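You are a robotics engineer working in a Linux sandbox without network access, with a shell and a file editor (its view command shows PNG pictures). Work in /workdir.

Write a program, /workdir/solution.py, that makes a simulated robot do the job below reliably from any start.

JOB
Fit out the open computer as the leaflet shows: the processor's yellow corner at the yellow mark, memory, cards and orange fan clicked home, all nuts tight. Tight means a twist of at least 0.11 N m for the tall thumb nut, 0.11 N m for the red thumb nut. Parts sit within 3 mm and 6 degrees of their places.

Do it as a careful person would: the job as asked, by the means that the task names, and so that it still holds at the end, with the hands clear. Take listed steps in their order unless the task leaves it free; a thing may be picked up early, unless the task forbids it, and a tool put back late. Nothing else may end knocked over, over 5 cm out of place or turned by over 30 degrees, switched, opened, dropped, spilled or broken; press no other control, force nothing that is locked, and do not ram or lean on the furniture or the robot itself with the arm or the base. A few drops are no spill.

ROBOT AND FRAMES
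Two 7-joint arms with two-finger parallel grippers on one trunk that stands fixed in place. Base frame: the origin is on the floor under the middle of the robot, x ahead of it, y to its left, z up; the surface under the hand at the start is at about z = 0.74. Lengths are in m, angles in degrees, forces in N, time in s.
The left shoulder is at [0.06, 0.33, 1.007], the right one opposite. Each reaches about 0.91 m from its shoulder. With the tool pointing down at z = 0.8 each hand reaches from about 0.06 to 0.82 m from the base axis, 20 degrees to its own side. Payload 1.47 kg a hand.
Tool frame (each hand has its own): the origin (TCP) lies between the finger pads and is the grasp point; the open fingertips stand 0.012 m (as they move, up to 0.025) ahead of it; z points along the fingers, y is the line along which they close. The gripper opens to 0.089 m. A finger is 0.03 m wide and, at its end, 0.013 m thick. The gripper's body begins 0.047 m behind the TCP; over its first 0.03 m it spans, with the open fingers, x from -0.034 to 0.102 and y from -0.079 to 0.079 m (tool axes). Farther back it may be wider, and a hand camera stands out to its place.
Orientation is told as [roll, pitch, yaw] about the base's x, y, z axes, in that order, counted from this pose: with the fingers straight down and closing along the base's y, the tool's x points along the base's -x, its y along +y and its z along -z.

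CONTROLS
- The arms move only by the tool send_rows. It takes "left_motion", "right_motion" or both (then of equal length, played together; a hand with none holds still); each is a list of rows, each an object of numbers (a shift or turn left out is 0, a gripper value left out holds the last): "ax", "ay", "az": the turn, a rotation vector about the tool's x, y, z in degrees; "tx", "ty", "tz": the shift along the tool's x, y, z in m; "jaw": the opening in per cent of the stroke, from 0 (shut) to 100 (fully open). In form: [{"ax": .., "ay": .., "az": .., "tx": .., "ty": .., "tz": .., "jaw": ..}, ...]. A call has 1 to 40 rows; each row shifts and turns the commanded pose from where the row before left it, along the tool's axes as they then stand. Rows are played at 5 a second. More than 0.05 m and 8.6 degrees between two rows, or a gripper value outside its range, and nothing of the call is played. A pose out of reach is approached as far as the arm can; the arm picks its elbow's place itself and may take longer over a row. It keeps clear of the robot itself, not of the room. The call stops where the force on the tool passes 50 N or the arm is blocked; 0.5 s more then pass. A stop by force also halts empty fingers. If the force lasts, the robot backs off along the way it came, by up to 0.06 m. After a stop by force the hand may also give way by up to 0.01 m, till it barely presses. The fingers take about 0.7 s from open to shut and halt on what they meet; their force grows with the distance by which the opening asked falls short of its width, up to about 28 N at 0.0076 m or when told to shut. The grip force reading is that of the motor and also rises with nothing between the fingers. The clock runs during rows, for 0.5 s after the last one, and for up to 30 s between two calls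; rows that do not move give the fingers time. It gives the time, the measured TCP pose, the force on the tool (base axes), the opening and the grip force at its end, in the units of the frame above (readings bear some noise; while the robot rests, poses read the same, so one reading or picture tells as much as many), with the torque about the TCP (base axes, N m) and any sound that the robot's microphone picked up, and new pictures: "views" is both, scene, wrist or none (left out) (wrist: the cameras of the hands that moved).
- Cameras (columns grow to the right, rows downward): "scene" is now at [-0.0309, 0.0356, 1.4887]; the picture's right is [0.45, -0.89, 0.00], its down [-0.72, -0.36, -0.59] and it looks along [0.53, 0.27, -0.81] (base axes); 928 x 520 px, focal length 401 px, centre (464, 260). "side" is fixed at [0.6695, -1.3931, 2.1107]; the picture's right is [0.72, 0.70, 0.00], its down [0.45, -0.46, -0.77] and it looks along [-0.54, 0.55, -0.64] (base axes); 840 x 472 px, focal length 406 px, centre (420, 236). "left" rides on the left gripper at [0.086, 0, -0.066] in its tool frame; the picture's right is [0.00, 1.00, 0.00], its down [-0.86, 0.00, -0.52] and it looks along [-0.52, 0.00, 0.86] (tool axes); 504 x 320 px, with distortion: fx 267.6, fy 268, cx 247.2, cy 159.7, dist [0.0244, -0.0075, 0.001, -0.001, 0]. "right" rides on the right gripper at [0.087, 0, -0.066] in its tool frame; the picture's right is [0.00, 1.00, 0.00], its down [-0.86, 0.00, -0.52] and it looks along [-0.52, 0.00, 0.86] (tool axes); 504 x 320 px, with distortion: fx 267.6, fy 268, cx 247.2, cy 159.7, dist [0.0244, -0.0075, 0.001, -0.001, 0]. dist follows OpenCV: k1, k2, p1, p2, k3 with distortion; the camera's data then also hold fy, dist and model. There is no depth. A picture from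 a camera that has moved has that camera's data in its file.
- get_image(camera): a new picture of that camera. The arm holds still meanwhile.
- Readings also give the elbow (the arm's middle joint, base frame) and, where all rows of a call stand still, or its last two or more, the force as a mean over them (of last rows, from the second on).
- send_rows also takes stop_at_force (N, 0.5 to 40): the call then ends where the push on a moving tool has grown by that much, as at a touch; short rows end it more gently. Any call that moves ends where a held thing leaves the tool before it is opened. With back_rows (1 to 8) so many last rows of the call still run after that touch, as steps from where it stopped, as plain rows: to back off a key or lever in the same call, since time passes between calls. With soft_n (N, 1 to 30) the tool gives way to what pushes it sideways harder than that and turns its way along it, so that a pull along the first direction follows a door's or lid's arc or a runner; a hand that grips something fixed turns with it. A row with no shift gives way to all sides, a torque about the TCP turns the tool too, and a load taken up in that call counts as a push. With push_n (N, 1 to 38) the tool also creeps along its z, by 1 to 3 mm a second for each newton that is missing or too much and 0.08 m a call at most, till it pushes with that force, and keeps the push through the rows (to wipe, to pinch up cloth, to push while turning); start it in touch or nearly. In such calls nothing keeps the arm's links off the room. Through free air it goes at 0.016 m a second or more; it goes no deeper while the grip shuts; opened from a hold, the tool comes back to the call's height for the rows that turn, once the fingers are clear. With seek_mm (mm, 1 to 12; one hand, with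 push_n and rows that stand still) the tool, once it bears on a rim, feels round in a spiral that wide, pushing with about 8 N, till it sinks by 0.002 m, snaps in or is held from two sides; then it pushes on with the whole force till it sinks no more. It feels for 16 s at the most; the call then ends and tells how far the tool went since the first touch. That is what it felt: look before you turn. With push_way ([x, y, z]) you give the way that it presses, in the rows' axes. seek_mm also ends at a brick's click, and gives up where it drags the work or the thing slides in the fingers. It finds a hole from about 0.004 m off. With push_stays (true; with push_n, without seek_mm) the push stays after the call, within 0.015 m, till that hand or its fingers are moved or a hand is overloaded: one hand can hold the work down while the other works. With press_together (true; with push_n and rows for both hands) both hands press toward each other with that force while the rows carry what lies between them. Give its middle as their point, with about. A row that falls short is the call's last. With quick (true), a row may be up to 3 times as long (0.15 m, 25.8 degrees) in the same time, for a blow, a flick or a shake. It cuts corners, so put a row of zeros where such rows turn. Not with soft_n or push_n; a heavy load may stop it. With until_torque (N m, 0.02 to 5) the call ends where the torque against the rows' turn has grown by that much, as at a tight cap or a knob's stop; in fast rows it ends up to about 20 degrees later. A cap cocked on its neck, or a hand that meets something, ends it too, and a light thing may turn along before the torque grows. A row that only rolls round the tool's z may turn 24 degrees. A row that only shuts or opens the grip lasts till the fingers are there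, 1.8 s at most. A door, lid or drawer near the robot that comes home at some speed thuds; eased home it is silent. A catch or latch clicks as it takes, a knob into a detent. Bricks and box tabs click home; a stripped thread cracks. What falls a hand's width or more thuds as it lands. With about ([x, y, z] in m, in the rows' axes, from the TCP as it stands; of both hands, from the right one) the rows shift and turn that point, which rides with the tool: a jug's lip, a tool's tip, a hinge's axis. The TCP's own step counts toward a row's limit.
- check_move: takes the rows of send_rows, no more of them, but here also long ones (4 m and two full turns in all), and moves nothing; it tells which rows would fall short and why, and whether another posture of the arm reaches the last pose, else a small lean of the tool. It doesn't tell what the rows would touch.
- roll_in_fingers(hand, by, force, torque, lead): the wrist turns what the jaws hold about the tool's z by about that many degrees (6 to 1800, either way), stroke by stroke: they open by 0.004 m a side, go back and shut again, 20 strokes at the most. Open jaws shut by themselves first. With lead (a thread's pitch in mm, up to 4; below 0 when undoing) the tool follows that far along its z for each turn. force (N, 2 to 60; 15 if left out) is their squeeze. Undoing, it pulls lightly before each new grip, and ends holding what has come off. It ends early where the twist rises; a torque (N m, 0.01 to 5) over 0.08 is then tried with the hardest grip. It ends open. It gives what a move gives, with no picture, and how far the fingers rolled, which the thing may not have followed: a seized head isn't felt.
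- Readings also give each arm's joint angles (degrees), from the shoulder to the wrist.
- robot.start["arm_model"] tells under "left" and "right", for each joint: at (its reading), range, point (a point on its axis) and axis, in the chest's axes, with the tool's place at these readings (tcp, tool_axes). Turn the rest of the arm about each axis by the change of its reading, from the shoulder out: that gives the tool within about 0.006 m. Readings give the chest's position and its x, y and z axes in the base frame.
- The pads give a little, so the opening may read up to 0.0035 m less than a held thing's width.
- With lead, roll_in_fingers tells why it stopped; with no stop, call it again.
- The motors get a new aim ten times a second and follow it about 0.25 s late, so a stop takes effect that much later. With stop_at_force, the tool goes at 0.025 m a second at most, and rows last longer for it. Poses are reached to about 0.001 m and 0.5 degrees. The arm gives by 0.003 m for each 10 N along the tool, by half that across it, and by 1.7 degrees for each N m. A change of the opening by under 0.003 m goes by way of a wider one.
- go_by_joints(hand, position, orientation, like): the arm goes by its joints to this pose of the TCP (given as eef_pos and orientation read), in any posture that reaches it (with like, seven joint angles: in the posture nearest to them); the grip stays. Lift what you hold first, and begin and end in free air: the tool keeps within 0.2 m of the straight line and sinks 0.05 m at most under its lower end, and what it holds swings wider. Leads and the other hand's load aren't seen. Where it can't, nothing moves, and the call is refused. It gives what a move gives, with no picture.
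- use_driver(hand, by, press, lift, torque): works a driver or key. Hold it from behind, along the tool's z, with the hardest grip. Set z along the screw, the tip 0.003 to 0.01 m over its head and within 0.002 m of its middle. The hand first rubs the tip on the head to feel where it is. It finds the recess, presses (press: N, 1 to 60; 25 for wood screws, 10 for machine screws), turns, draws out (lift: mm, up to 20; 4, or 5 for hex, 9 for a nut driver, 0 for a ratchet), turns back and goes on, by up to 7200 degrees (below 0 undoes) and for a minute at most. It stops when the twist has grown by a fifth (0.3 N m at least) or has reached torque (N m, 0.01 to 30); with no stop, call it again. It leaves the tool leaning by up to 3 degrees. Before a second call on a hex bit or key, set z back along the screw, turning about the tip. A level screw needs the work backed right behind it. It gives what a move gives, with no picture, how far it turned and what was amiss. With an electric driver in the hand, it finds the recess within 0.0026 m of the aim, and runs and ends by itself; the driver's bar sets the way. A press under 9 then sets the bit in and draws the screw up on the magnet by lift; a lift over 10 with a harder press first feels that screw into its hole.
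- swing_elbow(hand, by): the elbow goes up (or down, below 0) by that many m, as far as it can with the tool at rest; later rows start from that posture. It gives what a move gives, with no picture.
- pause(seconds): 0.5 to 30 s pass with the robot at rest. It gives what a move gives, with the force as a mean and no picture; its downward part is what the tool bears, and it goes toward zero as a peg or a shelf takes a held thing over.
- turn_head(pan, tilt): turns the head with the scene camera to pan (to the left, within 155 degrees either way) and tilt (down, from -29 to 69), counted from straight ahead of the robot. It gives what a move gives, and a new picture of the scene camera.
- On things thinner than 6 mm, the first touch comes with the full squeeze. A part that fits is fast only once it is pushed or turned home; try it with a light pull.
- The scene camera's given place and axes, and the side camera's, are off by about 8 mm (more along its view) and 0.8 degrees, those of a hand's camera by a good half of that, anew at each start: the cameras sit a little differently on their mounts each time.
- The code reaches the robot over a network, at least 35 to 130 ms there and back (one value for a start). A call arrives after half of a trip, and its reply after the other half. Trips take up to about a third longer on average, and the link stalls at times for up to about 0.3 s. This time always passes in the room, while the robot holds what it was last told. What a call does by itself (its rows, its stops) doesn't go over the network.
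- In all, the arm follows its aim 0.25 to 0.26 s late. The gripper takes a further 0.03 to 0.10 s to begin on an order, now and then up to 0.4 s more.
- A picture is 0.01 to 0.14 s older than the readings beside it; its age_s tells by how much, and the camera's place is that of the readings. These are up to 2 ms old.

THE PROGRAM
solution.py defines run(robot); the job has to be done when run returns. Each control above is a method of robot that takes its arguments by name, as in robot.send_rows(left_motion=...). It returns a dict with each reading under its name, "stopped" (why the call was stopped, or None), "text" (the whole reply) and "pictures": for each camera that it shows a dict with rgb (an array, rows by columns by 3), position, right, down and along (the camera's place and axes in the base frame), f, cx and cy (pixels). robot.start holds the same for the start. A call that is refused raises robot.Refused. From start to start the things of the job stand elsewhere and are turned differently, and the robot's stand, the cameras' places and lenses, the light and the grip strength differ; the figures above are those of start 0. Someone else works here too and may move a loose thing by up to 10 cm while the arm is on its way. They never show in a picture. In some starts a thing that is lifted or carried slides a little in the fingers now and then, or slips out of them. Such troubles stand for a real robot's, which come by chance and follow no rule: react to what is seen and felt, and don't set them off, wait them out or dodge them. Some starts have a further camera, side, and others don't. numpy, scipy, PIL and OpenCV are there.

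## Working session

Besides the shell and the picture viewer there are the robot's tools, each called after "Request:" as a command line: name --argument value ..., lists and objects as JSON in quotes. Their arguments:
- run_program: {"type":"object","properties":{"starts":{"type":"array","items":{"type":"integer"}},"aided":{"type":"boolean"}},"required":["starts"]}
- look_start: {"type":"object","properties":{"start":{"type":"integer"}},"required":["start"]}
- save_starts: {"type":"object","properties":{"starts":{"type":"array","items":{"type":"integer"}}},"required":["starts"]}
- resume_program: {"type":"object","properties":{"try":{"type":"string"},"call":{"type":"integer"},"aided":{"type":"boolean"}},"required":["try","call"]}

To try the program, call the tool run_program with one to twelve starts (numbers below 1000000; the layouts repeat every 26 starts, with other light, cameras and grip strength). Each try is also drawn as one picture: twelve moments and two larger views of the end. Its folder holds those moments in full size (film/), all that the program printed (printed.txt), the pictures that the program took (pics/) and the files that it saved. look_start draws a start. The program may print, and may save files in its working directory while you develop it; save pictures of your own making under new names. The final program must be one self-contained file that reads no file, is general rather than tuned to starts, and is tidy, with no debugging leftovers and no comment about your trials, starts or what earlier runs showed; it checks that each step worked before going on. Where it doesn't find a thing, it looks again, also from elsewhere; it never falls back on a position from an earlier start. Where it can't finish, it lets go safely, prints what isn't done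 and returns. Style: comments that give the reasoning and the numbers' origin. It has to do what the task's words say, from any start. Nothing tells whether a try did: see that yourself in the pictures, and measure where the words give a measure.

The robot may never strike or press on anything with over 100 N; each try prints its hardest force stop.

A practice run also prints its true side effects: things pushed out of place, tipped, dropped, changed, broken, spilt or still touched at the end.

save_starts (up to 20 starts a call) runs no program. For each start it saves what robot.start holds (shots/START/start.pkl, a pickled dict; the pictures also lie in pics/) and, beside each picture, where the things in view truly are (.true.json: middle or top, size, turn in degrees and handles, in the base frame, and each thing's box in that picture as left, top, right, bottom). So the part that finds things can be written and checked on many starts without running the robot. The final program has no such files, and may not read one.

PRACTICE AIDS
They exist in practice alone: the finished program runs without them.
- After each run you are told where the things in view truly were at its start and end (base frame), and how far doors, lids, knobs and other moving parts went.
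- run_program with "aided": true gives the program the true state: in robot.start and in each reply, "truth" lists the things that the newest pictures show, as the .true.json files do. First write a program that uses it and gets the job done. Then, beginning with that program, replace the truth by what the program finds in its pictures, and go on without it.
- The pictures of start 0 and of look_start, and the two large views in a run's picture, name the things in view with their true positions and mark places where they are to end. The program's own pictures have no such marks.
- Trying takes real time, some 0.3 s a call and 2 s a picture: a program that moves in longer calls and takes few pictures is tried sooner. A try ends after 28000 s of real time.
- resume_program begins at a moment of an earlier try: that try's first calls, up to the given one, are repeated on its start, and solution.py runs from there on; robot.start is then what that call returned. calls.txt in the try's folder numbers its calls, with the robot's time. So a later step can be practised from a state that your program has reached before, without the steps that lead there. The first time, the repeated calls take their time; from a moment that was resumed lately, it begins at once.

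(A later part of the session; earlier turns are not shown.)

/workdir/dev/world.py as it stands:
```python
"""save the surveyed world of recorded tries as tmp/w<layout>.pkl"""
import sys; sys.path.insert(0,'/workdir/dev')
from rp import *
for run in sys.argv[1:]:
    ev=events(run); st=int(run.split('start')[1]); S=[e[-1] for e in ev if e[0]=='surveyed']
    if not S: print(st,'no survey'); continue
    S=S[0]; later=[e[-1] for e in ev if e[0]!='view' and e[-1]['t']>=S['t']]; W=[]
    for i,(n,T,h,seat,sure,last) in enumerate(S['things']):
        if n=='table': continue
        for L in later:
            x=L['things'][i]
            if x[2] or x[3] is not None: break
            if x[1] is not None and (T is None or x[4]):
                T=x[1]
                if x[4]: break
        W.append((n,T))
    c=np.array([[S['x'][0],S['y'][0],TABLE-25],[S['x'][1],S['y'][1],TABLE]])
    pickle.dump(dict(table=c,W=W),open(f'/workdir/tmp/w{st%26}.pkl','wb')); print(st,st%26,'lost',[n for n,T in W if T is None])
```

Request:
run_program --starts '[340,346,352,355,357,358,359,360,361,362,318,363]' --aided true

```text
start 340: the program ran to its end; ended at 193 s after 84 calls; force stops 0; side effects: none; picture: runs/026_start340/film.png
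truly, at the start (base frame, m): open computer case middle [0.57, 0.279, 0.787], turned -90.0 degrees; processor middle [0.657, -0.027, 0.761], turned 115.0 degrees; heat sink middle [0.623, 0.063, 0.757], turned -4.0 degrees; disk drive middle [0.672, 0.597, 0.787], turned -85.0 degrees; disk drive middle [0.713, 0.6, 0.787], turned -85.0 degrees; disk drive middle [0.755, 0.604, 0.787], turned -85.0 degrees; clamp bar middle [0.435, 0.585, 0.745], turned 96.0 degrees; case fan middle [0.442, 0.06, 0.77], turned 24.0 degrees; case fan middle [0.52, 0.026, 0.77], turned -6.0 degrees; power supply middle [0.461, -0.07, 0.781], turned 96.0 degrees; tall thumb nut middle [0.748, 0.131, 0.773], turned 35.0 degrees; tall thumb nut middle [0.877, -0.01, 0.763], turned 26.0 degrees; orange fan middle [0.63, -0.031, 0.749], turned -137.0 degrees; memory stick middle [0.504, 0.584, 0.768], turned 5.0 degrees; memory stick middle [0.546, 0.587, 0.768], turned 5.0 degrees; graphics card middle [0.622, 0.601, 0.784], turned -85.0 degrees
truly, at the end (base frame, m): open computer case middle [0.57, 0.279, 0.787], turned -90.0 degrees; processor middle [0.657, -0.027, 0.761], turned 115.0 degrees; heat sink middle [0.623, 0.063, 0.757], turned -4.0 degrees; disk drive middle [0.672, 0.597, 0.787], turned -85.0 degrees; disk drive middle [0.713, 0.6, 0.787], turned -85.0 degrees; disk drive middle [0.755, 0.604, 0.787], turned -85.0 degrees; case fan middle [0.442, 0.06, 0.77], turned 24.0 degrees; case fan middle [0.52, 0.026, 0.77], turned -6.0 degrees; power supply middle [0.461, -0.07, 0.781], turned 96.0 degrees; tall thumb nut middle [0.748, 0.131, 0.773], turned 35.0 degrees; tall thumb nut middle [0.877, -0.01, 0.763], turned 26.0 degrees; orange fan middle [0.63, -0.031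, 0.749], turned -137.0 degrees; graphics card middle [0.622, 0.601, 0.784], turned -85.0 degrees; network card middle [0.58, 0.603, 0.784], turned -85.0 degrees; red thumb nut middle [0.872, 0.132, 0.75], turned 122.0 degrees; red thumb nut middle [0.77, -0.009, 0.76], turned -90.0 degrees
t 193 cpu 185 views 39 lost:

start 346: the program ran to its end; ended at 255 s after 102 calls; force stops 0; side effects: none; picture: runs/026_start346/film.png
truly, at the start (base frame, m): open computer case middle [0.452, 0.229, 0.787], turned -89.0 degrees; processor middle [0.736, -0.125, 0.742], turned 100.0 degrees; heat sink middle [0.548, 0.006, 0.757], turned -9.0 degrees; disk drive middle [0.575, 0.505, 0.787], turned -89.0 degrees; disk drive middle [0.618, 0.506, 0.787], turned -89.0 degrees; disk drive middle [0.659, 0.507, 0.787], turned -89.0 degrees; clamp bar middle [0.346, 0.503, 0.745], turned -74.0 degrees; case fan middle [0.391, 0.024, 0.77], turned -101.0 degrees; case fan middle [0.365, -0.026, 0.77], turned -90.0 degrees; power supply middle [0.428, -0.137, 0.781], turned 63.0 degrees; tall thumb nut middle [0.731, 0.039, 0.763], turned 56.0 degrees; tall thumb nut middle [0.746, 0.081, 0.763], turned -167.0 degrees; orange fan middle [0.561, -0.094, 0.749], turned -100.0 degrees; memory stick middle [0.408, 0.502, 0.768], turned 1.0 degrees; memory stick middle [0.45, 0.503, 0.768], turned 1.0 degrees; graphics card middle [0.527, 0.512, 0.784], turned -89.0 degrees
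truly, at the end (base frame, m): open computer case middle [0.452, 0.229, 0.787], turned -89.0 degrees; processor middle [0.736, -0.125, 0.742], turned 100.0 degrees; heat sink middle [0.548, 0.006, 0.757], turned -9.0 degrees; disk drive middle [0.575, 0.505, 0.787], turned -89.0 degrees; disk drive middle [0.618, 0.506, 0.787], turned -89.0 degrees; disk drive middle [0.659, 0.507, 0.787], turned -89.0 degrees; clamp bar middle [0.346, 0.503, 0.745], turned -74.0 degrees; case fan middle [0.391, 0.024, 0.77], turned -101.0 degrees; case fan middle [0.365, -0.026, 0.77], turned -90.0 degrees; power supply middle [0.428, -0.137, 0.781], turned 63.0 degrees; tall thumb nut middle [0.731, 0.039, 0.763], turned 56.0 degrees; tall thumb nut middle [0.746, 0.081, 0.763], turned -167.0 degrees; orange fan middle [0.561, -0.094, 0.749], turned -100.0 degrees; memory stick middle [0.408, 0.502, 0.768], turned 1.0 degrees; memory stick middle [0.45, 0.503, 0.768], turned 1.0 degrees; graphics card middle [0.527, 0.512, 0.784], turned -89.0 degrees
t 254 cpu 475 views 45 lost:rack

start 352: the program ran to its end; ended at 196 s after 89 calls; force stops 0; side effects: none; picture: runs/026_start352/film.png
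truly, at the start (base frame, m): open computer case middle [0.475, 0.29, 0.787], turned -90.0 degrees; processor middle [0.743, -0.074, 0.742], turned 80.0 degrees; heat sink middle [0.527, 0.068, 0.757], turned -1.0 degrees; disk drive middle [0.548, 0.561, 0.787], turned -95.0 degrees; disk drive middle [0.589, 0.557, 0.787], turned -95.0 degrees; disk drive middle [0.631, 0.553, 0.787], turned -95.0 degrees; clamp bar middle [0.318, 0.625, 0.745], turned -87.0 degrees; case fan middle [0.376, 0.076, 0.77], turned -68.0 degrees; case fan middle [0.351, -0.002, 0.77], turned -104.0 degrees; power supply middle [0.451, -0.103, 0.781], turned -66.0 degrees; tall thumb nut middle [0.728, 0.123, 0.763], turned -64.0 degrees; tall thumb nut middle [0.665, 0.036, 0.773], turned -90.0 degrees; orange fan middle [0.569, -0.017, 0.749], turned -3.0 degrees; memory stick middle [0.38, 0.575, 0.768], turned -5.0 degrees; memory stick middle [0.422, 0.571, 0.768], turned -5.0 degrees; graphics card middle [0.5, 0.572, 0.784], turned -95.0 degrees
truly, at the end (base frame, m): open computer case middle [0.475, 0.29, 0.787], turned -90.0 degrees; processor middle [0.743, -0.074, 0.742], turned 80.0 degrees; heat sink middle [0.527, 0.068, 0.757], turned -1.0 degrees; disk drive middle [0.631, 0.553, 0.787], turned -95.0 degrees; clamp bar middle [0.318, 0.625, 0.745], turned -87.0 degrees; case fan middle [0.376, 0.076, 0.77], turned -68.0 degrees; case fan middle [0.351, -0.002, 0.77], turned -104.0 degrees; power supply middle [0.451, -0.103, 0.781], turned -66.0 degrees; tall thumb nut middle [0.728, 0.123, 0.763], turned -64.0 degrees; tall thumb nut middle [0.665, 0.036, 0.773], turned -90.0 degrees; orange fan middle [0.569, -0.017, 0.749], turned -3.0 degrees; memory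 stick middle [0.38, 0.575, 0.768], turned -5.0 degrees; red thumb nut middle [0.738, 0.039, 0.75], turned -2.0 degrees; red thumb nut middle [0.622, -0.082, 0.75], turned -178.0 degrees; peg board middle [0.665, 0.03, 0.749], turned -90.0 degrees; red plug middle [0.52, -0.205, 0.745], turned -90.0 degrees
t 196 cpu 165 views 42 lost:

start 355: the program ran to its end; ended at 225 s after 96 calls; force stops 0; side effects: none; picture: runs/026_start355/film.png
truly, at the start (base frame, m): open computer case middle [0.57, 0.284, 0.787], turned -91.0 degrees; processor middle [0.721, -0.071, 0.748], turned 160.0 degrees; heat sink middle [0.607, 0.052, 0.757], turned -16.0 degrees; disk drive middle [0.669, 0.58, 0.787], turned -89.0 degrees; disk drive middle [0.711, 0.581, 0.787], turned -89.0 degrees; disk drive middle [0.753, 0.581, 0.787], turned -89.0 degrees; clamp bar middle [0.434, 0.544, 0.745], turned 96.0 degrees; case fan middle [0.48, 0.071, 0.77], turned -97.0 degrees; case fan middle [0.483, 0.024, 0.77], turned -91.0 degrees; power supply middle [0.5, -0.084, 0.781], turned -100.0 degrees; tall thumb nut middle [0.76, 0.209, 0.763], turned -42.0 degrees; tall thumb nut middle [0.706, 0.025, 0.763], turned 49.0 degrees; orange fan middle [0.648, -0.054, 0.749], turned -111.0 degrees; memory stick middle [0.501, 0.579, 0.768], turned 1.0 degrees; memory stick middle [0.543, 0.579, 0.768], turned 1.0 degrees; graphics card middle [0.673, 0.721, 0.748], turned 151.0 degrees
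truly, at the end (base frame, m): open computer case middle [0.57, 0.284, 0.787], turned -91.0 degrees; processor middle [0.721, -0.071, 0.748], turned 160.0 degrees; heat sink middle [0.607, 0.052, 0.757], turned -16.0 degrees; disk drive middle [0.669, 0.58, 0.787], turned -89.0 degrees; disk drive middle [0.711, 0.581, 0.787], turned -89.0 degrees; disk drive middle [0.753, 0.581, 0.787], turned -89.0 degrees; clamp bar middle [0.434, 0.544, 0.745], turned 96.0 degrees; case fan middle [0.48, 0.071, 0.77], turned -97.0 degrees; case fan middle [0.483, 0.024, 0.77], turned -91.0 degrees; power supply middle [0.5, -0.084, 0.781], turned -100.0 degrees; tall thumb nut middle [0.76, 0.209, 0.763], turned -42.0 degrees; tall thumb nut middle [0.706, 0.025, 0.763], turned 49.0 degrees; orange fan middle [0.648, -0.054, 0.749], turned -111.0 degrees; memory stick middle [0.501, 0.579, 0.768], turned 1.0 degrees; memory stick middle [0.543, 0.579, 0.768], turned 1.0 degrees; graphics card middle [0.673, 0.721, 0.748], turned 151.0 degrees
t 224 cpu 233 views 42 lost:

start 357: the program ran to its end; ended at 208 s after 89 calls; force stops 0; side effects: none; picture: runs/026_start357/film.png
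truly, at the start (base frame, m): open computer case middle [0.417, 0.237, 0.787], turned -91.0 degrees; processor middle [0.564, -0.115, 0.747], turned 123.0 degrees; heat sink middle [0.472, 0.005, 0.757], turned 5.0 degrees; disk drive middle [0.512, 0.571, 0.787], turned -96.0 degrees; disk drive middle [0.553, 0.567, 0.787], turned -96.0 degrees; disk drive middle [0.595, 0.563, 0.787], turned -96.0 degrees; clamp bar middle [0.455, 0.689, 0.745], turned -8.0 degrees; case fan middle [0.329, 0.022, 0.77], turned -79.0 degrees; case fan middle [0.362, -0.031, 0.77], turned -96.0 degrees; power supply middle [0.287, -0.14, 0.781], turned 73.0 degrees; tall thumb nut middle [0.719, 0.077, 0.763], turned 35.0 degrees; tall thumb nut middle [0.765, 0.082, 0.763], turned 173.0 degrees; orange fan middle [0.467, -0.088, 0.749], turned 142.0 degrees; memory stick middle [0.345, 0.589, 0.768], turned -6.0 degrees; memory stick middle [0.386, 0.585, 0.768], turned -6.0 degrees; graphics card middle [0.464, 0.584, 0.784], turned -96.0 degrees
truly, at the end (base frame, m): open computer case middle [0.417, 0.237, 0.787], turned -91.0 degrees; processor middle [0.564, -0.115, 0.747], turned 123.0 degrees; heat sink middle [0.472, 0.005, 0.757], turned 5.0 degrees; disk drive middle [0.553, 0.567, 0.787], turned -96.0 degrees; disk drive middle [0.595, 0.563, 0.787], turned -96.0 degrees; clamp bar middle [0.455, 0.689, 0.745], turned -8.0 degrees; case fan middle [0.329, 0.022, 0.77], turned -79.0 degrees; case fan middle [0.362, -0.031, 0.77], turned -96.0 degrees; power supply middle [0.287, -0.14, 0.781], turned 73.0 degrees; tall thumb nut middle [0.719, 0.077, 0.763], turned 35.0 degrees; tall thumb nut middle [0.765, 0.082, 0.763], turned 173.0 degrees; orange fan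 middle [0.467, -0.088, 0.749], turned 142.0 degrees; memory stick middle [0.345, 0.589, 0.768], turned -6.0 degrees; memory stick middle [0.386, 0.585, 0.768], turned -6.0 degrees; graphics card middle [0.464, 0.584, 0.784], turned -96.0 degrees; red thumb nut middle [0.708, -0.014, 0.75], turned -60.0 degrees
t 207 cpu 172 views 42 lost:

start 358: the program ran to its end; ended at 246 s after 107 calls; force stops 0; side effects: none; picture: runs/026_start358/film.png
truly, at the start (base frame, m): open computer case middle [0.462, 0.256, 0.787], turned -92.0 degrees; processor middle [0.668, -0.133, 0.752], turned 2.0 degrees; heat sink middle [0.505, 0.019, 0.757], turned 2.0 degrees; disk drive middle [0.573, 0.534, 0.787], turned -87.0 degrees; disk drive middle [0.615, 0.536, 0.787], turned -87.0 degrees; disk drive middle [0.657, 0.538, 0.787], turned -87.0 degrees; clamp bar middle [0.341, 0.579, 0.745], turned -81.0 degrees; case fan middle [0.383, 0.039, 0.77], turned -83.0 degrees; case fan middle [0.367, -0.03, 0.77], turned -25.0 degrees; power supply middle [0.411, -0.147, 0.781], turned 10.0 degrees; tall thumb nut middle [0.644, 0.103, 0.763], turned 63.0 degrees; tall thumb nut middle [0.755, -0.01, 0.763], turned -30.0 degrees; orange fan middle [0.553, -0.07, 0.749], turned 79.0 degrees; memory stick middle [0.406, 0.525, 0.768], turned 3.0 degrees; memory stick middle [0.448, 0.527, 0.768], turned 3.0 degrees; graphics card middle [0.524, 0.539, 0.784], turned -87.0 degrees
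truly, at the end (base frame, m): open computer case middle [0.462, 0.256, 0.787], turned -92.0 degrees; processor middle [0.668, -0.133, 0.752], turned 2.0 degrees; heat sink middle [0.505, 0.019, 0.757], turned 2.0 degrees; disk drive middle [0.573, 0.534, 0.787], turned -87.0 degrees; disk drive middle [0.615, 0.536, 0.787], turned -87.0 degrees; disk drive middle [0.657, 0.538, 0.787], turned -87.0 degrees; clamp bar middle [0.341, 0.579, 0.745], turned -81.0 degrees; case fan middle [0.383, 0.039, 0.77], turned -83.0 degrees; case fan middle [0.367, -0.03, 0.77], turned -25.0 degrees; power supply middle [0.411, -0.147, 0.781], turned 10.0 degrees; tall thumb nut middle [0.644, 0.103, 0.763], turned 63.0 degrees; tall thumb nut middle [0.755, -0.01, 0.763], turned -30.0 degrees; orange fan middle [0.553, -0.07, 0.749], turned 79.0 degrees; graphics card middle [0.524, 0.539, 0.784], turned -87.0 degrees; network card middle [0.482, 0.542, 0.784], turned -87.0 degrees; red thumb nut middle [0.79, 0.095, 0.75], turned 64.0 degrees
t 246 cpu 585 views 45 lost:rack

start 359: the program ran to its end; ended at 229 s after 91 calls; force stops 0; side effects: none; picture: runs/026_start359/film.png
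truly, at the start (base frame, m): open computer case middle [0.463, 0.237, 0.787], turned -91.0 degrees; processor middle [0.654, -0.169, 0.742], turned 136.0 degrees; heat sink middle [0.566, -0.012, 0.757], turned 95.0 degrees; disk drive middle [0.568, 0.545, 0.787], turned -89.0 degrees; disk drive middle [0.61, 0.546, 0.787], turned -89.0 degrees; disk drive middle [0.652, 0.546, 0.787], turned -89.0 degrees; clamp bar middle [0.354, 0.534, 0.745], turned -88.0 degrees; case fan middle [0.373, 0.006, 0.77], turned -92.0 degrees; case fan middle [0.475, 0.005, 0.77], turned 152.0 degrees; power supply middle [0.389, -0.159, 0.781], turned -101.0 degrees; tall thumb nut middle [0.639, 0.208, 0.763], turned 124.0 degrees; tall thumb nut middle [0.761, -0.026, 0.763], turned 52.0 degrees; orange fan middle [0.54, -0.12, 0.749], turned 92.0 degrees; memory stick middle [0.4, 0.543, 0.768], turned 1.0 degrees; memory stick middle [0.442, 0.544, 0.768], turned 1.0 degrees; graphics card middle [0.519, 0.552, 0.784], turned -89.0 degrees
truly, at the end (base frame, m): open computer case middle [0.463, 0.237, 0.787], turned -91.0 degrees; processor middle [0.654, -0.169, 0.742], turned 136.0 degrees; heat sink middle [0.566, -0.012, 0.757], turned 95.0 degrees; disk drive middle [0.568, 0.545, 0.787], turned -89.0 degrees; disk drive middle [0.61, 0.546, 0.787], turned -89.0 degrees; disk drive middle [0.652, 0.546, 0.787], turned -89.0 degrees; case fan middle [0.373, 0.006, 0.77], turned -92.0 degrees; case fan middle [0.475, 0.005, 0.77], turned 152.0 degrees; power supply middle [0.389, -0.159, 0.781], turned -101.0 degrees; tall thumb nut middle [0.639, 0.208, 0.763], turned 124.0 degrees; tall thumb nut middle [0.761, -0.026, 0.763], turned 52.0 degrees; orange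 fan middle [0.54, -0.12, 0.749], turned 92.0 degrees; graphics card middle [0.519, 0.552, 0.784], turned -89.0 degrees; network card middle [0.56, 0.664, 0.745], turned -158.0 degrees; red thumb nut middle [0.715, 0.01, 0.751], turned 88.0 degrees; red thumb nut middle [0.777, -0.107, 0.75], turned 77.0 degrees
t 229 cpu 269 views 39 lost:proc

start 360: the program ran to its end; ended at 255 s after 98 calls; force stops 0; side effects: none; picture: runs/026_start360/film.png
truly, at the start (base frame, m): open computer case middle [0.425, 0.239, 0.787], turned -90.0 degrees; processor middle [0.663, -0.062, 0.742], turned -44.0 degrees; heat sink middle [0.465, -0.014, 0.757], turned 11.0 degrees; disk drive middle [0.515, 0.542, 0.787], turned -83.0 degrees; disk drive middle [0.557, 0.547, 0.787], turned -83.0 degrees; disk drive middle [0.599, 0.552, 0.787], turned -83.0 degrees; clamp bar middle [0.283, 0.539, 0.745], turned -80.0 degrees; case fan middle [0.318, 0.027, 0.77], turned -96.0 degrees; case fan middle [0.327, -0.041, 0.77], turned -94.0 degrees; power supply middle [0.354, -0.147, 0.781], turned -52.0 degrees; tall thumb nut middle [0.556, 0.045, 0.763], turned 68.0 degrees; tall thumb nut middle [0.562, -0.056, 0.763], turned 121.0 degrees; orange fan middle [0.508, -0.126, 0.749], turned -171.0 degrees; memory stick middle [0.39, 0.528, 0.768], turned 7.0 degrees; graphics card middle [0.466, 0.544, 0.784], turned -83.0 degrees; network card middle [0.543, 0.461, 0.77], turned 167.0 degrees
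truly, at the end (base frame, m): open computer case middle [0.425, 0.239, 0.787], turned -90.0 degrees; processor middle [0.663, -0.062, 0.742], turned -44.0 degrees; heat sink middle [0.465, -0.014, 0.757], turned 11.0 degrees; disk drive middle [0.515, 0.542, 0.787], turned -83.0 degrees; disk drive middle [0.557, 0.547, 0.787], turned -83.0 degrees; disk drive middle [0.599, 0.552, 0.787], turned -83.0 degrees; clamp bar middle [0.283, 0.539, 0.745], turned -80.0 degrees; case fan middle [0.318, 0.027, 0.77], turned -96.0 degrees; case fan middle [0.327, -0.041, 0.77], turned -94.0 degrees; power supply middle [0.354, -0.147, 0.781], turned -52.0 degrees; tall thumb nut middle [0.556, 0.045, 0.763], turned 68.0 degrees; tall thumb nut middle [0.562, -0.056, 0.763], turned 121.0 degrees; orange fan middle [0.508, -0.126, 0.749], turned -171.0 degrees; graphics card middle [0.466, 0.544, 0.784], turned -83.0 degrees; red thumb nut middle [0.681, 0.096, 0.76], turned 104.0 degrees; red thumb nut middle [0.639, -0.004, 0.75], turned -107.0 degrees
t 255 cpu 589 views 46 lost:rack

start 361: the program ran to its end; ended at 209 s after 81 calls; force stops 0; side effects: none; picture: runs/026_start361/film.png
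truly, at the start (base frame, m): open computer case middle [0.506, 0.301, 0.787], turned -91.0 degrees; processor middle [0.785, -0.054, 0.742], turned 2.0 degrees; heat sink middle [0.563, 0.034, 0.757], turned -6.0 degrees; disk drive middle [0.612, 0.612, 0.787], turned -84.0 degrees; disk drive middle [0.654, 0.616, 0.787], turned -84.0 degrees; disk drive middle [0.696, 0.621, 0.787], turned -84.0 degrees; clamp bar middle [0.388, 0.588, 0.745], turned -92.0 degrees; case fan middle [0.473, 0.096, 0.77], turned -91.0 degrees; case fan middle [0.456, 0.055, 0.77], turned 90.0 degrees; power supply middle [0.474, -0.093, 0.781], turned 81.0 degrees; tall thumb nut middle [0.764, 0.064, 0.763], turned -157.0 degrees; tall thumb nut middle [0.699, 0.049, 0.773], turned -94.0 degrees; orange fan middle [0.591, -0.058, 0.749], turned 39.0 degrees; memory stick middle [0.445, 0.593, 0.768], turned 6.0 degrees; memory stick middle [0.487, 0.598, 0.768], turned 6.0 degrees; graphics card middle [0.563, 0.614, 0.784], turned -84.0 degrees
truly, at the end (base frame, m): open computer case middle [0.506, 0.301, 0.787], turned -91.0 degrees; processor middle [0.785, -0.054, 0.742], turned 2.0 degrees; heat sink middle [0.563, 0.034, 0.757], turned -6.0 degrees; disk drive middle [0.612, 0.612, 0.787], turned -84.0 degrees; disk drive middle [0.654, 0.616, 0.787], turned -84.0 degrees; disk drive middle [0.696, 0.621, 0.787], turned -84.0 degrees; clamp bar middle [0.388, 0.588, 0.745], turned -92.0 degrees; case fan middle [0.473, 0.096, 0.77], turned -91.0 degrees; case fan middle [0.456, 0.055, 0.77], turned 90.0 degrees; power supply middle [0.474, -0.093, 0.781], turned 81.0 degrees; tall thumb nut middle [0.764, 0.064, 0.763], turned -157.0 degrees; tall thumb nut middle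 [0.699, 0.049, 0.773], turned -94.0 degrees; orange fan middle [0.591, -0.058, 0.749], turned 39.0 degrees; graphics card middle [0.563, 0.614, 0.784], turned -84.0 degrees; network card middle [0.521, 0.615, 0.784], turned -84.0 degrees; red thumb nut middle [0.846, 0.054, 0.75], turned -15.0 degrees
t 209 cpu 330 views 38 lost:case,case

start 362: the program ran to its end; ended at 201 s after 91 calls; force stops 0; side effects: none; picture: runs/026_start362/film.png
truly, at the start (base frame, m): open computer case middle [0.406, 0.33, 0.787], turned -90.0 degrees; processor middle [0.71, 0.017, 0.742], turned 26.0 degrees; heat sink middle [0.469, 0.115, 0.757], turned -3.0 degrees; disk drive middle [0.515, 0.655, 0.787], turned -82.0 degrees; disk drive middle [0.557, 0.661, 0.787], turned -82.0 degrees; disk drive middle [0.598, 0.667, 0.787], turned -82.0 degrees; clamp bar middle [0.281, 0.611, 0.745], turned -93.0 degrees; case fan middle [0.342, 0.114, 0.77], turned -89.0 degrees; case fan middle [0.345, 0.059, 0.77], turned -82.0 degrees; power supply middle [0.388, -0.049, 0.781], turned 133.0 degrees; tall thumb nut middle [0.599, 0.235, 0.763], turned 113.0 degrees; tall thumb nut middle [0.664, 0.093, 0.773], turned -94.0 degrees; orange fan middle [0.514, 0.01, 0.749], turned -85.0 degrees; memory stick middle [0.349, 0.631, 0.768], turned 8.0 degrees; memory stick middle [0.39, 0.637, 0.768], turned 8.0 degrees; graphics card middle [0.518, 0.75, 0.757], turned -150.0 degrees
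truly, at the end (base frame, m): open computer case middle [0.406, 0.33, 0.787], turned -90.0 degrees; processor middle [0.71, 0.017, 0.742], turned 26.0 degrees; heat sink middle [0.469, 0.115, 0.757], turned -3.0 degrees; disk drive middle [0.515, 0.655, 0.787], turned -82.0 degrees; disk drive middle [0.557, 0.661, 0.787], turned -82.0 degrees; disk drive middle [0.598, 0.667, 0.787], turned -82.0 degrees; clamp bar middle [0.281, 0.611, 0.745], turned -93.0 degrees; case fan middle [0.342, 0.114, 0.77], turned -89.0 degrees; case fan middle [0.345, 0.059, 0.77], turned -82.0 degrees; power supply middle [0.388, -0.049, 0.781], turned 133.0 degrees; tall thumb nut middle [0.599, 0.235, 0.763], turned 113.0 degrees; tall thumb nut middle [0.664, 0.093, 0.773], turned -94.0 degrees; orange fan middle [0.514, 0.01, 0.749], turned -85.0 degrees; graphics card middle [0.518, 0.75, 0.757], turned -150.0 degrees; network card middle [0.423, 0.655, 0.784], turned -82.0 degrees; red thumb nut middle [0.595, 0.164, 0.75], turned 33.0 degrees
t 201 cpu 179 views 42 lost:

start 318: the program ran to its end; ended at 244 s after 98 calls; force stops 0; side effects: none; picture: runs/026_start318/film.png
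truly, at the start (base frame, m): open computer case middle [0.487, 0.242, 0.787], turned -90.0 degrees; processor middle [0.562, -0.141, 0.758], turned 148.0 degrees; heat sink middle [0.489, -0.008, 0.757], turned 0.0 degrees; disk drive middle [0.57, 0.529, 0.787], turned -85.0 degrees; disk drive middle [0.612, 0.533, 0.787], turned -85.0 degrees; disk drive middle [0.653, 0.536, 0.787], turned -85.0 degrees; clamp bar middle [0.33, 0.498, 0.745], turned 84.0 degrees; case fan middle [0.347, 0.017, 0.77], turned -81.0 degrees; case fan middle [0.373, -0.033, 0.77], turned -90.0 degrees; power supply middle [0.387, -0.148, 0.781], turned 57.0 degrees; tall thumb nut middle [0.773, 0.073, 0.763], turned 93.0 degrees; tall thumb nut middle [0.581, -0.019, 0.763], turned 36.0 degrees; orange fan middle [0.547, -0.103, 0.749], turned -101.0 degrees; memory stick middle [0.403, 0.513, 0.768], turned 5.0 degrees; memory stick middle [0.444, 0.517, 0.768], turned 5.0 degrees; graphics card middle [0.521, 0.532, 0.784], turned -85.0 degrees
truly, at the end (base frame, m): open computer case middle [0.487, 0.242, 0.787], turned -90.0 degrees; processor middle [0.562, -0.141, 0.758], turned 148.0 degrees; heat sink middle [0.489, -0.008, 0.757], turned 0.0 degrees; disk drive middle [0.57, 0.529, 0.787], turned -85.0 degrees; disk drive middle [0.612, 0.533, 0.787], turned -85.0 degrees; disk drive middle [0.653, 0.536, 0.787], turned -85.0 degrees; clamp bar middle [0.33, 0.498, 0.745], turned 84.0 degrees; case fan middle [0.347, 0.017, 0.77], turned -81.0 degrees; case fan middle [0.373, -0.033, 0.77], turned -90.0 degrees; power supply middle [0.387, -0.148, 0.781], turned 57.0 degrees; tall thumb nut middle [0.773, 0.073, 0.763], turned 93.0 degrees; tall thumb nut middle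 [0.581, -0.019, 0.763], turned 36.0 degrees; orange fan middle [0.547, -0.103, 0.749], turned -101.0 degrees; memory stick middle [0.403, 0.513, 0.768], turned 5.0 degrees; graphics card middle [0.521, 0.532, 0.784], turned -85.0 degrees; network card middle [0.478, 0.533, 0.784], turned -85.0 degrees
t 244 cpu 538 views 42 lost:rack

start 363: the program ran to its end; ended at 195 s after 82 calls; force stops 0; side effects: none; picture: runs/026_start363/film.png
truly, at the start (base frame, m): open computer case middle [0.475, 0.289, 0.787], turned -90.0 degrees; processor middle [0.762, -0.061, 0.742], turned -62.0 degrees; heat sink middle [0.535, 0.048, 0.757], turned -8.0 degrees; disk drive middle [0.573, 0.582, 0.787], turned -89.0 degrees; disk drive middle [0.615, 0.582, 0.787], turned -89.0 degrees; disk drive middle [0.657, 0.582, 0.787], turned -89.0 degrees; clamp bar middle [0.345, 0.625, 0.745], turned -94.0 degrees; case fan middle [0.407, 0.075, 0.77], turned 51.0 degrees; case fan middle [0.38, 0.022, 0.77], turned -90.0 degrees; power supply middle [0.393, -0.042, 0.781], turned -173.0 degrees; tall thumb nut middle [0.731, 0.145, 0.763], turned 36.0 degrees; tall thumb nut middle [0.64, 0.062, 0.773], turned -115.0 degrees; orange fan middle [0.569, -0.094, 0.749], turned -33.0 degrees; memory stick middle [0.405, 0.58, 0.768], turned 1.0 degrees; memory stick middle [0.447, 0.58, 0.768], turned 1.0 degrees; graphics card middle [0.525, 0.589, 0.784], turned -89.0 degrees
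truly, at the end (base frame, m): open computer case middle [0.475, 0.289, 0.787], turned -90.0 degrees; processor middle [0.762, -0.061, 0.742], turned -62.0 degrees; heat sink middle [0.535, 0.048, 0.757], turned -8.0 degrees; disk drive middle [0.573, 0.582, 0.787], turned -89.0 degrees; disk drive middle [0.615, 0.582, 0.787], turned -89.0 degrees; disk drive middle [0.657, 0.582, 0.787], turned -89.0 degrees; clamp bar middle [0.345, 0.625, 0.745], turned -94.0 degrees; case fan middle [0.407, 0.075, 0.77], turned 51.0 degrees; case fan middle [0.38, 0.022, 0.77], turned -90.0 degrees; power supply middle [0.393, -0.042, 0.781], turned -173.0 degrees; tall thumb nut middle [0.731, 0.145, 0.763], turned 36.0 degrees; tall thumb nut middle [0.64, 0.062, 0.773], turned -115.0 degrees; orange fan middle [0.569, -0.094, 0.749], turned -33.0 degrees; graphics card middle [0.525, 0.589, 0.784], turned -89.0 degrees; red thumb nut middle [0.661, 0.098, 0.76], turned -93.0 degrees; red thumb nut middle [0.836, 0.095, 0.75], turned -132.0 degrees
t 195 cpu 165 views 39 lost:
```

```bash
cd /workdir; python3 dev/world.py 026_start{340,346,352,355,357,358,359,360,361,362,318,363}; cat src/40_search.py
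```

```text
340 2 lost []
346 8 lost ['rack']
352 14 lost []
355 17 lost []
357 19 lost []
358 20 lost ['rack']
359 21 lost ['processor']
360 22 lost []
361 23 lost ['case fan', 'case fan']
362 24 lost []
318 6 lost ['rack']
363 25 lost []
class Canvas:
    """A view at half size, painted over with the known things, to tell what is not yet explained."""

    def __init__(self, view, things):
        self.view = view
        self.pixels, colours = view.grid(2)
        self.shape = tuple((view.size[::-1] + 1) // 2)
        self.codes = colour_codes(colours * view.gain)
        solids, owner = view.scene([t for t in things if t.T is not None])
        self.depth, hit, shade = view.render(self.pixels, solids)
        # Nothing counts where a gripper is, or the leaflet with its pictures of the parts.
        self.depth[(np.append(owner, -1)[hit] == owner[-1]) | (shade // 2 == PRINT // 2)] = 0
        self.now = np.maximum(LIKE[self.codes, np.where(hit < 0, PRINT, shade)], 0).astype(np.float32)

    def paint(self, thing, keep=False):
        """Over the pixels that the thing covers: what they gain, their likelihood and their number."""
        T = inverse(self.view.camera) @ thing.place(self.view.tools)
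        if thing.model.loose and not self.view.may_show(T[:3, 3], thing.model.radius):
            return 0, 0, 0
        solids = thing.model.solids.at(T)
        corners = self.view.project(solids.corners().reshape(-1, 3))
        low, high = np.clip([corners.min(0) / 2, corners.max(0) / 2 + 1], 0, self.shape[::-1]).astype(int)
        at = np.add.outer(np.arange(low[1], high[1]) * self.shape[1], np.arange(low[0], high[0])).ravel()
        depth, hit, shade = self.view.render(self.pixels[at], solids)
        shows = (hit >= 0) & (depth < self.depth[at] + 0.5)
        at, like = at[shows], LIKE[self.codes[at[shows]], shade[shows]].astype(np.float32)
        gain = np.maximum(like - self.now[at], -3) @ STRESS[shade[shows]]
        if keep:
            self.depth[at], self.now[at] = depth[shows], np.maximum(like, 0)
        return gain, like.sum(), len(at)

    def gains(self, shades, blur):
        """For each of the shades, a blurred picture of what it would gain at each pixel."""
        gains = np.maximum(LIKE[self.codes[:, None], shades].T - self.now, -0.8 / blur) * (self.depth > 0)
        return np.array([cv2.GaussianBlur(g.reshape(self.shape), (0, 0), blur).ravel() for g in gains])

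    def index(self, points):
        """The pixel of each point (camera's frame), and whether the point shows there."""
        scale = 0.5 / np.maximum(points[..., 2], 1)
        column, row = ((points[..., i] * scale * float(self.view.focal[i]) + float(self.view.centre[i] + 1) / 2).astype(np.int32)
                       for i in (0, 1))
        shows = (column > 0) & (column < self.shape[1]) & (row > 0) & (row < self.shape[0]) & (points[..., 2] > 20)
        at = (row * self.shape[1] + column) * shows
        return at, shows & (points[..., 2] < self.depth[at] + 6)


def votes(canvases, shades, points):
    """For each point, the mean gain of the best of the shades over the views that show it."""
    total, count = np.zeros((2, len(points)))
    for canvas in canvases:
        at, shows = canvas.index(apply(inverse(canvas.view.camera), points))
        total += canvas.gains(shades, 1).max(0)[at] * shows
        count += shows
    return total / (count + 0.7)


def floor_grid(x, y, step=8):
    return np.stack(np.meshgrid(np.arange(*x, step), np.arange(*y, step), [TABLE], indexing='ij'), -1)[:, :, 0]


def find_table(views):
    """The table as the rectangle that holds the most of its colour."""
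    grid = floor_grid((150, 1100), (-350, 1000))
    blank = Thing(Model('blank', [box(ANY, (150, 1100), (-350, 1000), (0, TABLE))], 1), np.eye(4))
    vote = votes([Canvas(v, [blank]) for v in views], [CLOTH], grid.reshape(-1, 3)).reshape(grid.shape[:2])
    worth = np.where(vote > 0.7, 1, -0.1)
    spans = [slice(None)] * 2
    for axis in (1, 0, 1, 0):
        spans[axis] = slice(None)
        total = np.append(0, np.cumsum(worth[tuple(spans)].sum(1 - axis)))
        end = np.argmax(total - np.minimum.accumulate(total))
        spans[axis] = slice(total[:end + 1].argmin(), end)
    top = grid[tuple(spans)]
    x, y = np.array([top[0, 0, :2] - 4, top[-1, -1, :2] + 4]).T
    return Thing(Model('table', [box(CLOTH, x, y, (TABLE - 25, TABLE))], 1, loose=False), np.eye(4))


def lowest(model, T):
    """Height of the model's lowest point."""
    solids = model.solids
    up = (T[..., None, 2:3, :3] @ solids.T[:, :3, :3])[..., 0, :] * solids.half
    down = np.where(solids.kind == ROD, norm(up[..., :2]) + np.abs(up[..., 2]), np.abs(up).sum(-1))
    return (T[..., 2, :3] @ solids.T[:, :3, 3].T - down).min(-1) + T[..., 2, 3]


SIDES_UP = pose(turn=[0 * X, 180 * X, 90 * X, -90 * X, 90 * Y, -90 * Y])


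def guesses(model, canvases, x, y, count):
    """Random poses, most of them at rest, about the places that have the model's paints."""
    grid = floor_grid(x, y)
    heights = np.array([4, 18, 36, 56])
    points = grid.reshape(-1, 3) + heights[:, None, None] * Z
    vote = votes(canvases, model.shades, points.reshape(-1, 3)).reshape(-1, *grid.shape[:2]).max(0)
    vote = cv2.GaussianBlur(np.clip(vote, 0, 0.8), (0, 0), 0.3 + model.radius / 40)
    chance = (vote.ravel() + 1e-6) ** 4
    turn = np.tile(np.eye(4), (count, 1, 1))
    lift = np.zeros(count)
    if model.loose:
        turn[:count // 2] = SIDES_UP[RANDOM.integers(6, size=count // 2)]
        leans = RANDOM.normal(size=(count, 3)) * (25, 25, 0) * (RANDOM.random((count, 1)) < 0.4)
        turn = pose(turn=leans) @ turn
        lift = RANDOM.choice([0, 0, 0, 6, 12, 12, 20, 30], count)
    T = spin(Z, RANDOM.uniform(-model.yaw, model.yaw, count)) @ turn
    spots = grid.reshape(-1, 3)[RANDOM.choice(len(chance), count, p=chance / chance.sum())]
    return shifted(T, spots + RANDOM.uniform(-4, 4, (count, 3)) * (1, 1, 0) + np.outer(lift - lowest(model, T), Z))


def rough_worth(model, poses, canvases, maps, share):
    """What each pose would gain, by a share of the model's skin points, and how well it is seen."""
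    count = int(len(model.skin) * share)
    skin, normal = model.skin[:count].astype(np.float32), model.normal[:count].astype(np.float32)
    shade = np.searchsorted(model.shades, model.paint[:count]) + (poses[:, 2, :3] @ normal.T < 0.55)
    total, weight = np.zeros((2, len(poses)))
    for canvas, gains in zip(canvases, maps):
        T = (inverse(canvas.view.camera) @ poses).astype(np.float32)
        some = np.flatnonzero(canvas.view.may_show(T[:, :3, 3], model.radius))
        T = T[some]
        at, shows = canvas.index(apply(T, skin))
        eye = inverse(T)[:, :3, 3]
        facing = np.maximum(eye @ normal.T - np.sum(skin * normal, 1), 0) / norm(eye)[:, None]
        total[some] += (gains[shade[some], at] * shows * facing) @ STRESS[model.paint[:count]] * 300 / norm(eye)
        weight[some] += 300 / norm(eye) * shows.mean(1)
    sunk = np.maximum(TABLE - 3 - lowest(model, poses), 0)
    return total * np.exp(-sunk / 10), np.sqrt(weight + 1)


def gap_of(thing, others):
    """How far the thing floats above all others or, below 0, is sunk in one; the rack has slots for that."""
    gaps = [(clearance(thing.model.solids, thing.T, t.model.solids.at(t.T))[0], t.model is RACK)
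            for t in others if t is not thing and t.T is not None and t.hand is None]
    return min(max(gap, 0) if slotted else gap for gap, slotted in gaps)


def worth(thing, canvases, others):
    """The exact gain of the thing, tempered by how well it is seen and by how it is borne."""
    gain, _, pixels = np.array([c.paint(thing) for c in canvases]).T
    far = np.array([norm(c.view.camera[:3, 3] - thing.T[:3, 3]) for c in canvases])
    seen = np.sum(300 / far * np.minimum(3 * pixels * far ** 2 / (np.max(pixels * far ** 2) + 1), 1))
    return max(np.sum(gain * far), 1) / np.sqrt(seen + 1) * np.interp(gap_of(thing, others), (-15, -5, 3, 8), (0.3, 1, 1, 0.7))


def likeness(thing, canvases):
    """How well the pixels that the thing would cover have its colours, and are better for it."""
    gain, like, pixels = np.sum([c.paint(thing) for c in canvases], 0)
    return gain / (pixels + 20)


def facing(thing, views, most):
    """The views that show the most of the thing from the nearest."""
    shown = []
    for view in views:
        points = apply(inverse(view.camera) @ thing.place(view.tools), thing.model.skin[:40])
        points = points[(points[:, 2] > 20) & view.inside(view.project(points))]
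        free = cast(points / points[:, 2:], view.grippers.at(inverse(view.camera)))[0] > points[:, 2]
        shown.append(np.sum(free / norm(points)))
    return [views[i] for i in np.argsort(shown)[::-1][:most] if shown[i] > 0]


def search(model, canvases, others, x, y, seeds=()):
    """The best place for one more thing of this model within the ranges x and y.

    Random guesses and the seeds climb uphill, ever fewer and in ever finer steps.
    Returns the thing, its likeness and its share of edges met.
    """
    T = np.vstack([guesses(model, canvases, x, y, 3000), np.reshape(seeds, (-1, 4, 4))])
    step = np.array([1, 1, 0.6, 1, 1, 1] if model.loose else [1, 1, 0, 0, 0, 1])
    step = step * np.repeat([2 + model.radius / 15, 3 + 200 / model.radius], 3)
    for keep, rounds, blur, share, size in ((120, 4, 1.7, 0.3, 1), (24, 7, 1.1, 0.6, 0.6), (10, 10, 0.6, 1, 0.3)):
        maps = [c.gains(model.shades, blur) for c in canvases]
        T = distinct(model, T[np.argsort(-np.divide(*rough_worth(model, T, canvases, maps, share)))], keep)
        if keep < 100:
            T = np.vstack([T, (T[:2, None] @ model.lookalikes[1:4]).reshape(-1, 4, 4)])
        for _ in range(rounds):
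            steps = RANDOM.normal(size=(len(T), 8, 6)) * step * size * (RANDOM.random((len(T), 8, 6)) < 0.5)
            steps[:, 0] = 0
            tries = nudged(T[:, None], steps)
            value = rough_worth(model, tries.reshape(-1, 4, 4), canvases, maps, share)[0]
            T = tries[np.arange(len(T)), value.reshape(len(T), -1).argmax(1)]
    return polish(model, T, canvases, others)


def polish(model, poses, canvases, others):
    """Fit the best few of the poses, then the lookalikes of the winner, by their edges."""
    views = [c.view for c in canvases]

    def best(poses, count):
        return sorted((Thing(model, T) for T in poses), key=lambda t: -worth(t, canvases, others))[:count]

    def fitted(few):
        met = [refit(thing, views, others) for thing in few]
        return max(zip(few, met), key=lambda pair: worth(pair[0], canvases, others) * (pair[1] + 0.1))

    thing, met = fitted(best(poses, 3))
    if met > 0.15:
        thing, met = fitted(best(thing.T @ model.lookalikes, 2) + [Thing(model, at_rest(thing, upright=True))])
    return thing, likeness(thing, canvases), met


def distinct(model, poses, count):
    """The first of the poses, leaving out those that all but repeat an earlier one."""
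    poses = poses[:5 * count]
    marks = apply(poses, model.skin[:4]).reshape(-1, 12)
    poses = poses[~np.tril(norm(marks[:, None] - marks) < 6, -1).any(1)]
    crowd = np.tril(norm(poses[:, None, :3, 3] - poses[:, :3, 3]) < model.radius, -1).sum(1)
    return poses[np.argsort(crowd > count // 4, kind='stable')[:count]]


def levelled(thing, ups=SIDES_UP[:, 2, :3]):
    """The pose nearest to the thing's own in which one of these directions of it points up."""
    up = thing.T[:3, :3] @ ups[np.argmax(ups @ thing.T[2, :3])]
    return nudged(thing.T, np.append(0 * Z, unit(np.cross(up, Z)) * angle(up, Z)))


def at_rest(thing, upright=False):
    T = levelled(thing, Z[None] if upright else thing.model.ups)
    return shifted(T, (TABLE - lowest(thing.model, T)) * Z)


def stray(thing, T):
    """How far the corners of the thing are from where the pose would have them."""
    return norm(apply(thing.T, thing.model.corners) - apply(T, thing.model.corners)).max()


def freedom(thing):
    """How a thing may move in a fit: one that nearly rests on the table, or is nearly level, is set so."""
    for T, most, spread in ((at_rest(thing), 2.5 if thing.model.loose else np.inf, LEVEL), (levelled(thing), 1.0, PLUMB)):
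        if stray(thing, T) < most:
            thing.T = T
            return spread
    return LOOSE


def refit(thing, views, others):
    """Fit one thing by its edges; the search leaves a large one some 15 pixels off."""
    views = facing(thing, views, 6 if thing.model.loose else 10)
    if not thing.model.loose:
        return fit([thing], views, others, [freedom(thing)], (16, 13, 10, 6, 4, 2))[0]
    fit([thing], views, others)
    return fit([thing], views, others, [freedom(thing)], (2,))[0]


def settle(thing, views, others):
    """Fit a thing to close views: at rest on the table, or level, unless these plainly fit worse."""
    rest, level = at_rest(thing), levelled(thing)
    borne = gap_of(thing, [t for t in others if t.model.name != 'table']) < 3  # else nothing could hold it up
    options = [(T, spread, favour) for T, spread, favour in (
        (rest, LEVEL, 1.1 if borne else 1.6), (level, PLUMB, 1.08), (thing.T, LOOSE, 1)) if stray(thing, T) < 9]
    return best_fit(thing, views, others, options, (4, 3, 2), shaky=True)
```

```bash
cd /workdir; for s in 346 358 360 318 352; do echo $s; grep -a "search rack" runs/026_start$s/log.txt | sed -E 's/ +/ /g' | cut -c1-130 | head -7; done; grep -a "search case fan" runs/026_start361/log.txt | sed -E 's/ +/ /g' | cut -c1-130 | head -8;  grep -a "search proc" runs/026_start359/log.txt | sed -E 's/ +/ /g' | cut -c1-130 | head -12
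```

```text
346
 104.8 c 53 #51 search rack like -0.40 met 0.12 gap 0 at [509. 503.7 740. ] yaw 1 tilt 0
 104.8 c 136 #51 search rack like -0.31 met 0.12 gap -5 at [509.2 503.8 740. ] yaw 1 tilt 0
 104.8 c 223 #51 search rack like 0.17 met 0.17 gap -5 at [535.2 504.2 740. ] yaw -179 tilt 0
 104.8 c 231 #51 search rack like 0.17 met 0.17 gap -5 at [535.2 504.2 740. ] yaw -179 tilt 0
 104.8 c 239 #51 search rack like 0.17 met 0.17 gap -5 at [535.2 504.2 740. ] yaw -179 tilt 0
 158.0 c 264 #68 search rack like 0.18 met 0.18 gap -5 at [535.3 504.4 740. ] yaw -179 tilt 0
 158.0 c 296 #68 search rack like 0.18 met 0.18 gap -5 at [535.3 504.4 740. ] yaw -179 tilt 0
358
 100.4 c 55 #51 search rack like -0.13 met 0.15 gap 0 at [530. 532.9 740. ] yaw 3 tilt 0
 100.4 c 133 #51 search rack like -0.16 met 0.14 gap 0 at [533.4 533. 740. ] yaw -177 tilt 0
 100.4 c 258 #51 search rack like -0.15 met 0.16 gap -0 at [531.8 533. 740. ] yaw -177 tilt 0
 100.4 c 266 #51 search rack like -0.24 met 0.14 gap 0 at [540.2 533.2 740. ] yaw -177 tilt 0
 100.4 c 272 #51 search rack like -0.13 met 0.14 gap 0 at [530.1 532.9 740. ] yaw 3 tilt 0
 150.9 c 294 #68 search rack like -0.13 met 0.15 gap 0 at [532.4 532.9 740. ] yaw 3 tilt 0
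 150.9 c 344 #68 search rack like -0.23 met 0.13 gap -0 at [539.6 533.5 740. ] yaw -177 tilt 0
360
 92.7 c 59 #46 search rack like 0.14 met 0.19 gap -0 at [474.2 537.9 740. ] yaw 7 tilt 0
 92.7 c 138 #46 search rack like -0.13 met 0.12 gap -0 at [442. 534.4 740. ] yaw -173 tilt 0
 92.7 c 249 #46 search rack like 0.14 met 0.19 gap -0 at [474.2 537.9 740. ] yaw 7 tilt 0
 92.7 c 260 #46 search rack like 0.14 met 0.19 gap -0 at [474.2 537.9 740. ] yaw 7 tilt 0
 92.7 c 271 #46 search rack like 0.14 met 0.19 gap -0 at [474.2 537.9 740. ] yaw 7 tilt 0
 147.7 c 293 #63 search rack like 0.14 met 0.19 gap -0 at [474. 538. 740.] yaw 7 tilt 0
 147.7 c 337 #63 search rack like 0.03 met 0.13 gap -0 at [464.3 537.1 740. ] yaw -173 tilt 0
318
 105.0 c 59 #51 search rack like -0.34 met 0.16 gap -0 at [505.2 523. 740. ] yaw -175 tilt 0
 105.0 c 140 #51 search rack like -0.29 met 0.16 gap -0 at [514.2 524. 740. ] yaw 5 tilt 0
 105.0 c 256 #51 search rack like -0.33 met 0.16 gap -0 at [505.6 523. 740. ] yaw -175 tilt 0
 105.0 c 267 #51 search rack like -0.36 met 0.15 gap -0 at [502.3 522.8 740. ] yaw 5 tilt 0
 105.0 c 277 #51 search rack like -0.33 met 0.16 gap -0 at [505.6 523.1 740. ] yaw -175 tilt 0
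 155.8 c 295 #68 search rack like -0.35 met 0.13 gap -0 at [502.9 523. 740. ] yaw 5 tilt 0
 155.8 c 338 #68 search rack like -0.34 met 0.15 gap -0 at [505.1 523.1 740. ] yaw -175 tilt 0
352
 87.2 c 56 #45 search rack like 0.12 met 0.21 gap -0 at [505.2 564.3 740. ] yaw -5 tilt 0
 87.2 c 141 #45 search rack like 1.63 met 0.25 gap -9 at [505.5 565. 740. ] yaw 175 tilt 0
 95.3 c 91 #46 search case fan like 1.18 met 0.12 gap 2 err [ -3.7 -12.8 0.9] yaw -67/-91 tilt 76/0 BAD
 95.3 c 94 #46 search case fan like 1.07 met 0.11 gap 22 err [ 9.7 19.8 10.8] yaw 112/90 tilt 97/0 BAD
 95.3 c 198 #46 search case fan like 1.23 met 0.12 gap 6 err [ -6.5 -13.2 4.1] yaw -67/-91 tilt 110/0 BAD
 95.3 c 200 #46 search case fan like 1.17 met 0.15 gap 5 err [ -4.5 -13.5 3.2] yaw 117/-91 tilt 76/0 BAD
 95.3 c 202 #46 search case fan like 0.00 met 0.00 gap 9 err [467.7 362.3 6.1] yaw -23/-91 tilt 44/0 BAD
 95.3 c 204 #46 search case fan like -1.54 met 0.02 gap -0 err [432.6 507.2 9.5] yaw 163/-91 tilt 120/0 BAD
 95.3 c 207 #46 search case fan like 1.04 met 0.15 gap 21 err [ 8.8 18.5 11.3] yaw -15/90 tilt 89/0 BAD
 95.3 c 209 #46 search case fan like 1.14 met 0.15 gap -0 err [ -6.2 -17.9 -4.3] yaw -61/-91 tilt 104/0 BAD
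 91.7 c 122 #46 search processor like 0.21 met 0.11 gap -12 err [-126.1 552.1 20.4] yaw -154/136 tilt 115/0 BAD
 91.7 c 138 #46 search processor like 0.12 met 0.00 gap -11 err [-285.8 -7.3 25.1] yaw -95/136 tilt 104/0 BAD
 91.7 c 140 #46 search processor like 0.64 met 0.06 gap -6 err [-206.2 328.8 2.3] yaw -74/136 tilt 5/0 BAD
 91.7 c 143 #46 search processor like 0.17 met 0.14 gap -12 err [-118.7 547.4 19.9] yaw 177/136 tilt 109/0 BAD
 91.7 c 146 #46 search processor like 0.26 met 0.17 gap 10 err [205.2 714.4 32.5] yaw 137/136 tilt 56/0 BAD
 149.9 c 194 #63 search processor like 0.54 met 0.50 gap -12 err [-180.4 555. 23.3] yaw -176/136 tilt 96/0 BAD
 149.9 c 206 #63 search processor like -0.36 met 0.70 gap -0 err [ 0.4 -0.3 0.2] yaw 137/136 tilt 0/0
 149.9 c 209 #63 search processor like 0.48 met 0.08 gap -1 err [208.7 423.1 13.7] yaw -120/136 tilt 42/0 BAD
 149.9 c 213 #63 search processor like 0.52 met 0.19 gap -12 err [-171.9 552.3 22.5] yaw 18/136 tilt 100/0 BAD
 149.9 c 215 #63 search processor like 0.24 met 0.41 gap 21 err [205.8 699.8 40.7] yaw -6/136 tilt 111/0 BAD
 149.9 c 239 #63 search processor like -2.03 met 0.04 gap 5 err [236.9 2.1 21.9] yaw 112/136 tilt 84/0 BAD
 149.9 c 243 #63 search processor like 0.33 met 0.24 gap -12 err [-163.6 552.9 23.4] yaw 174/136 tilt 101/0 BAD
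```

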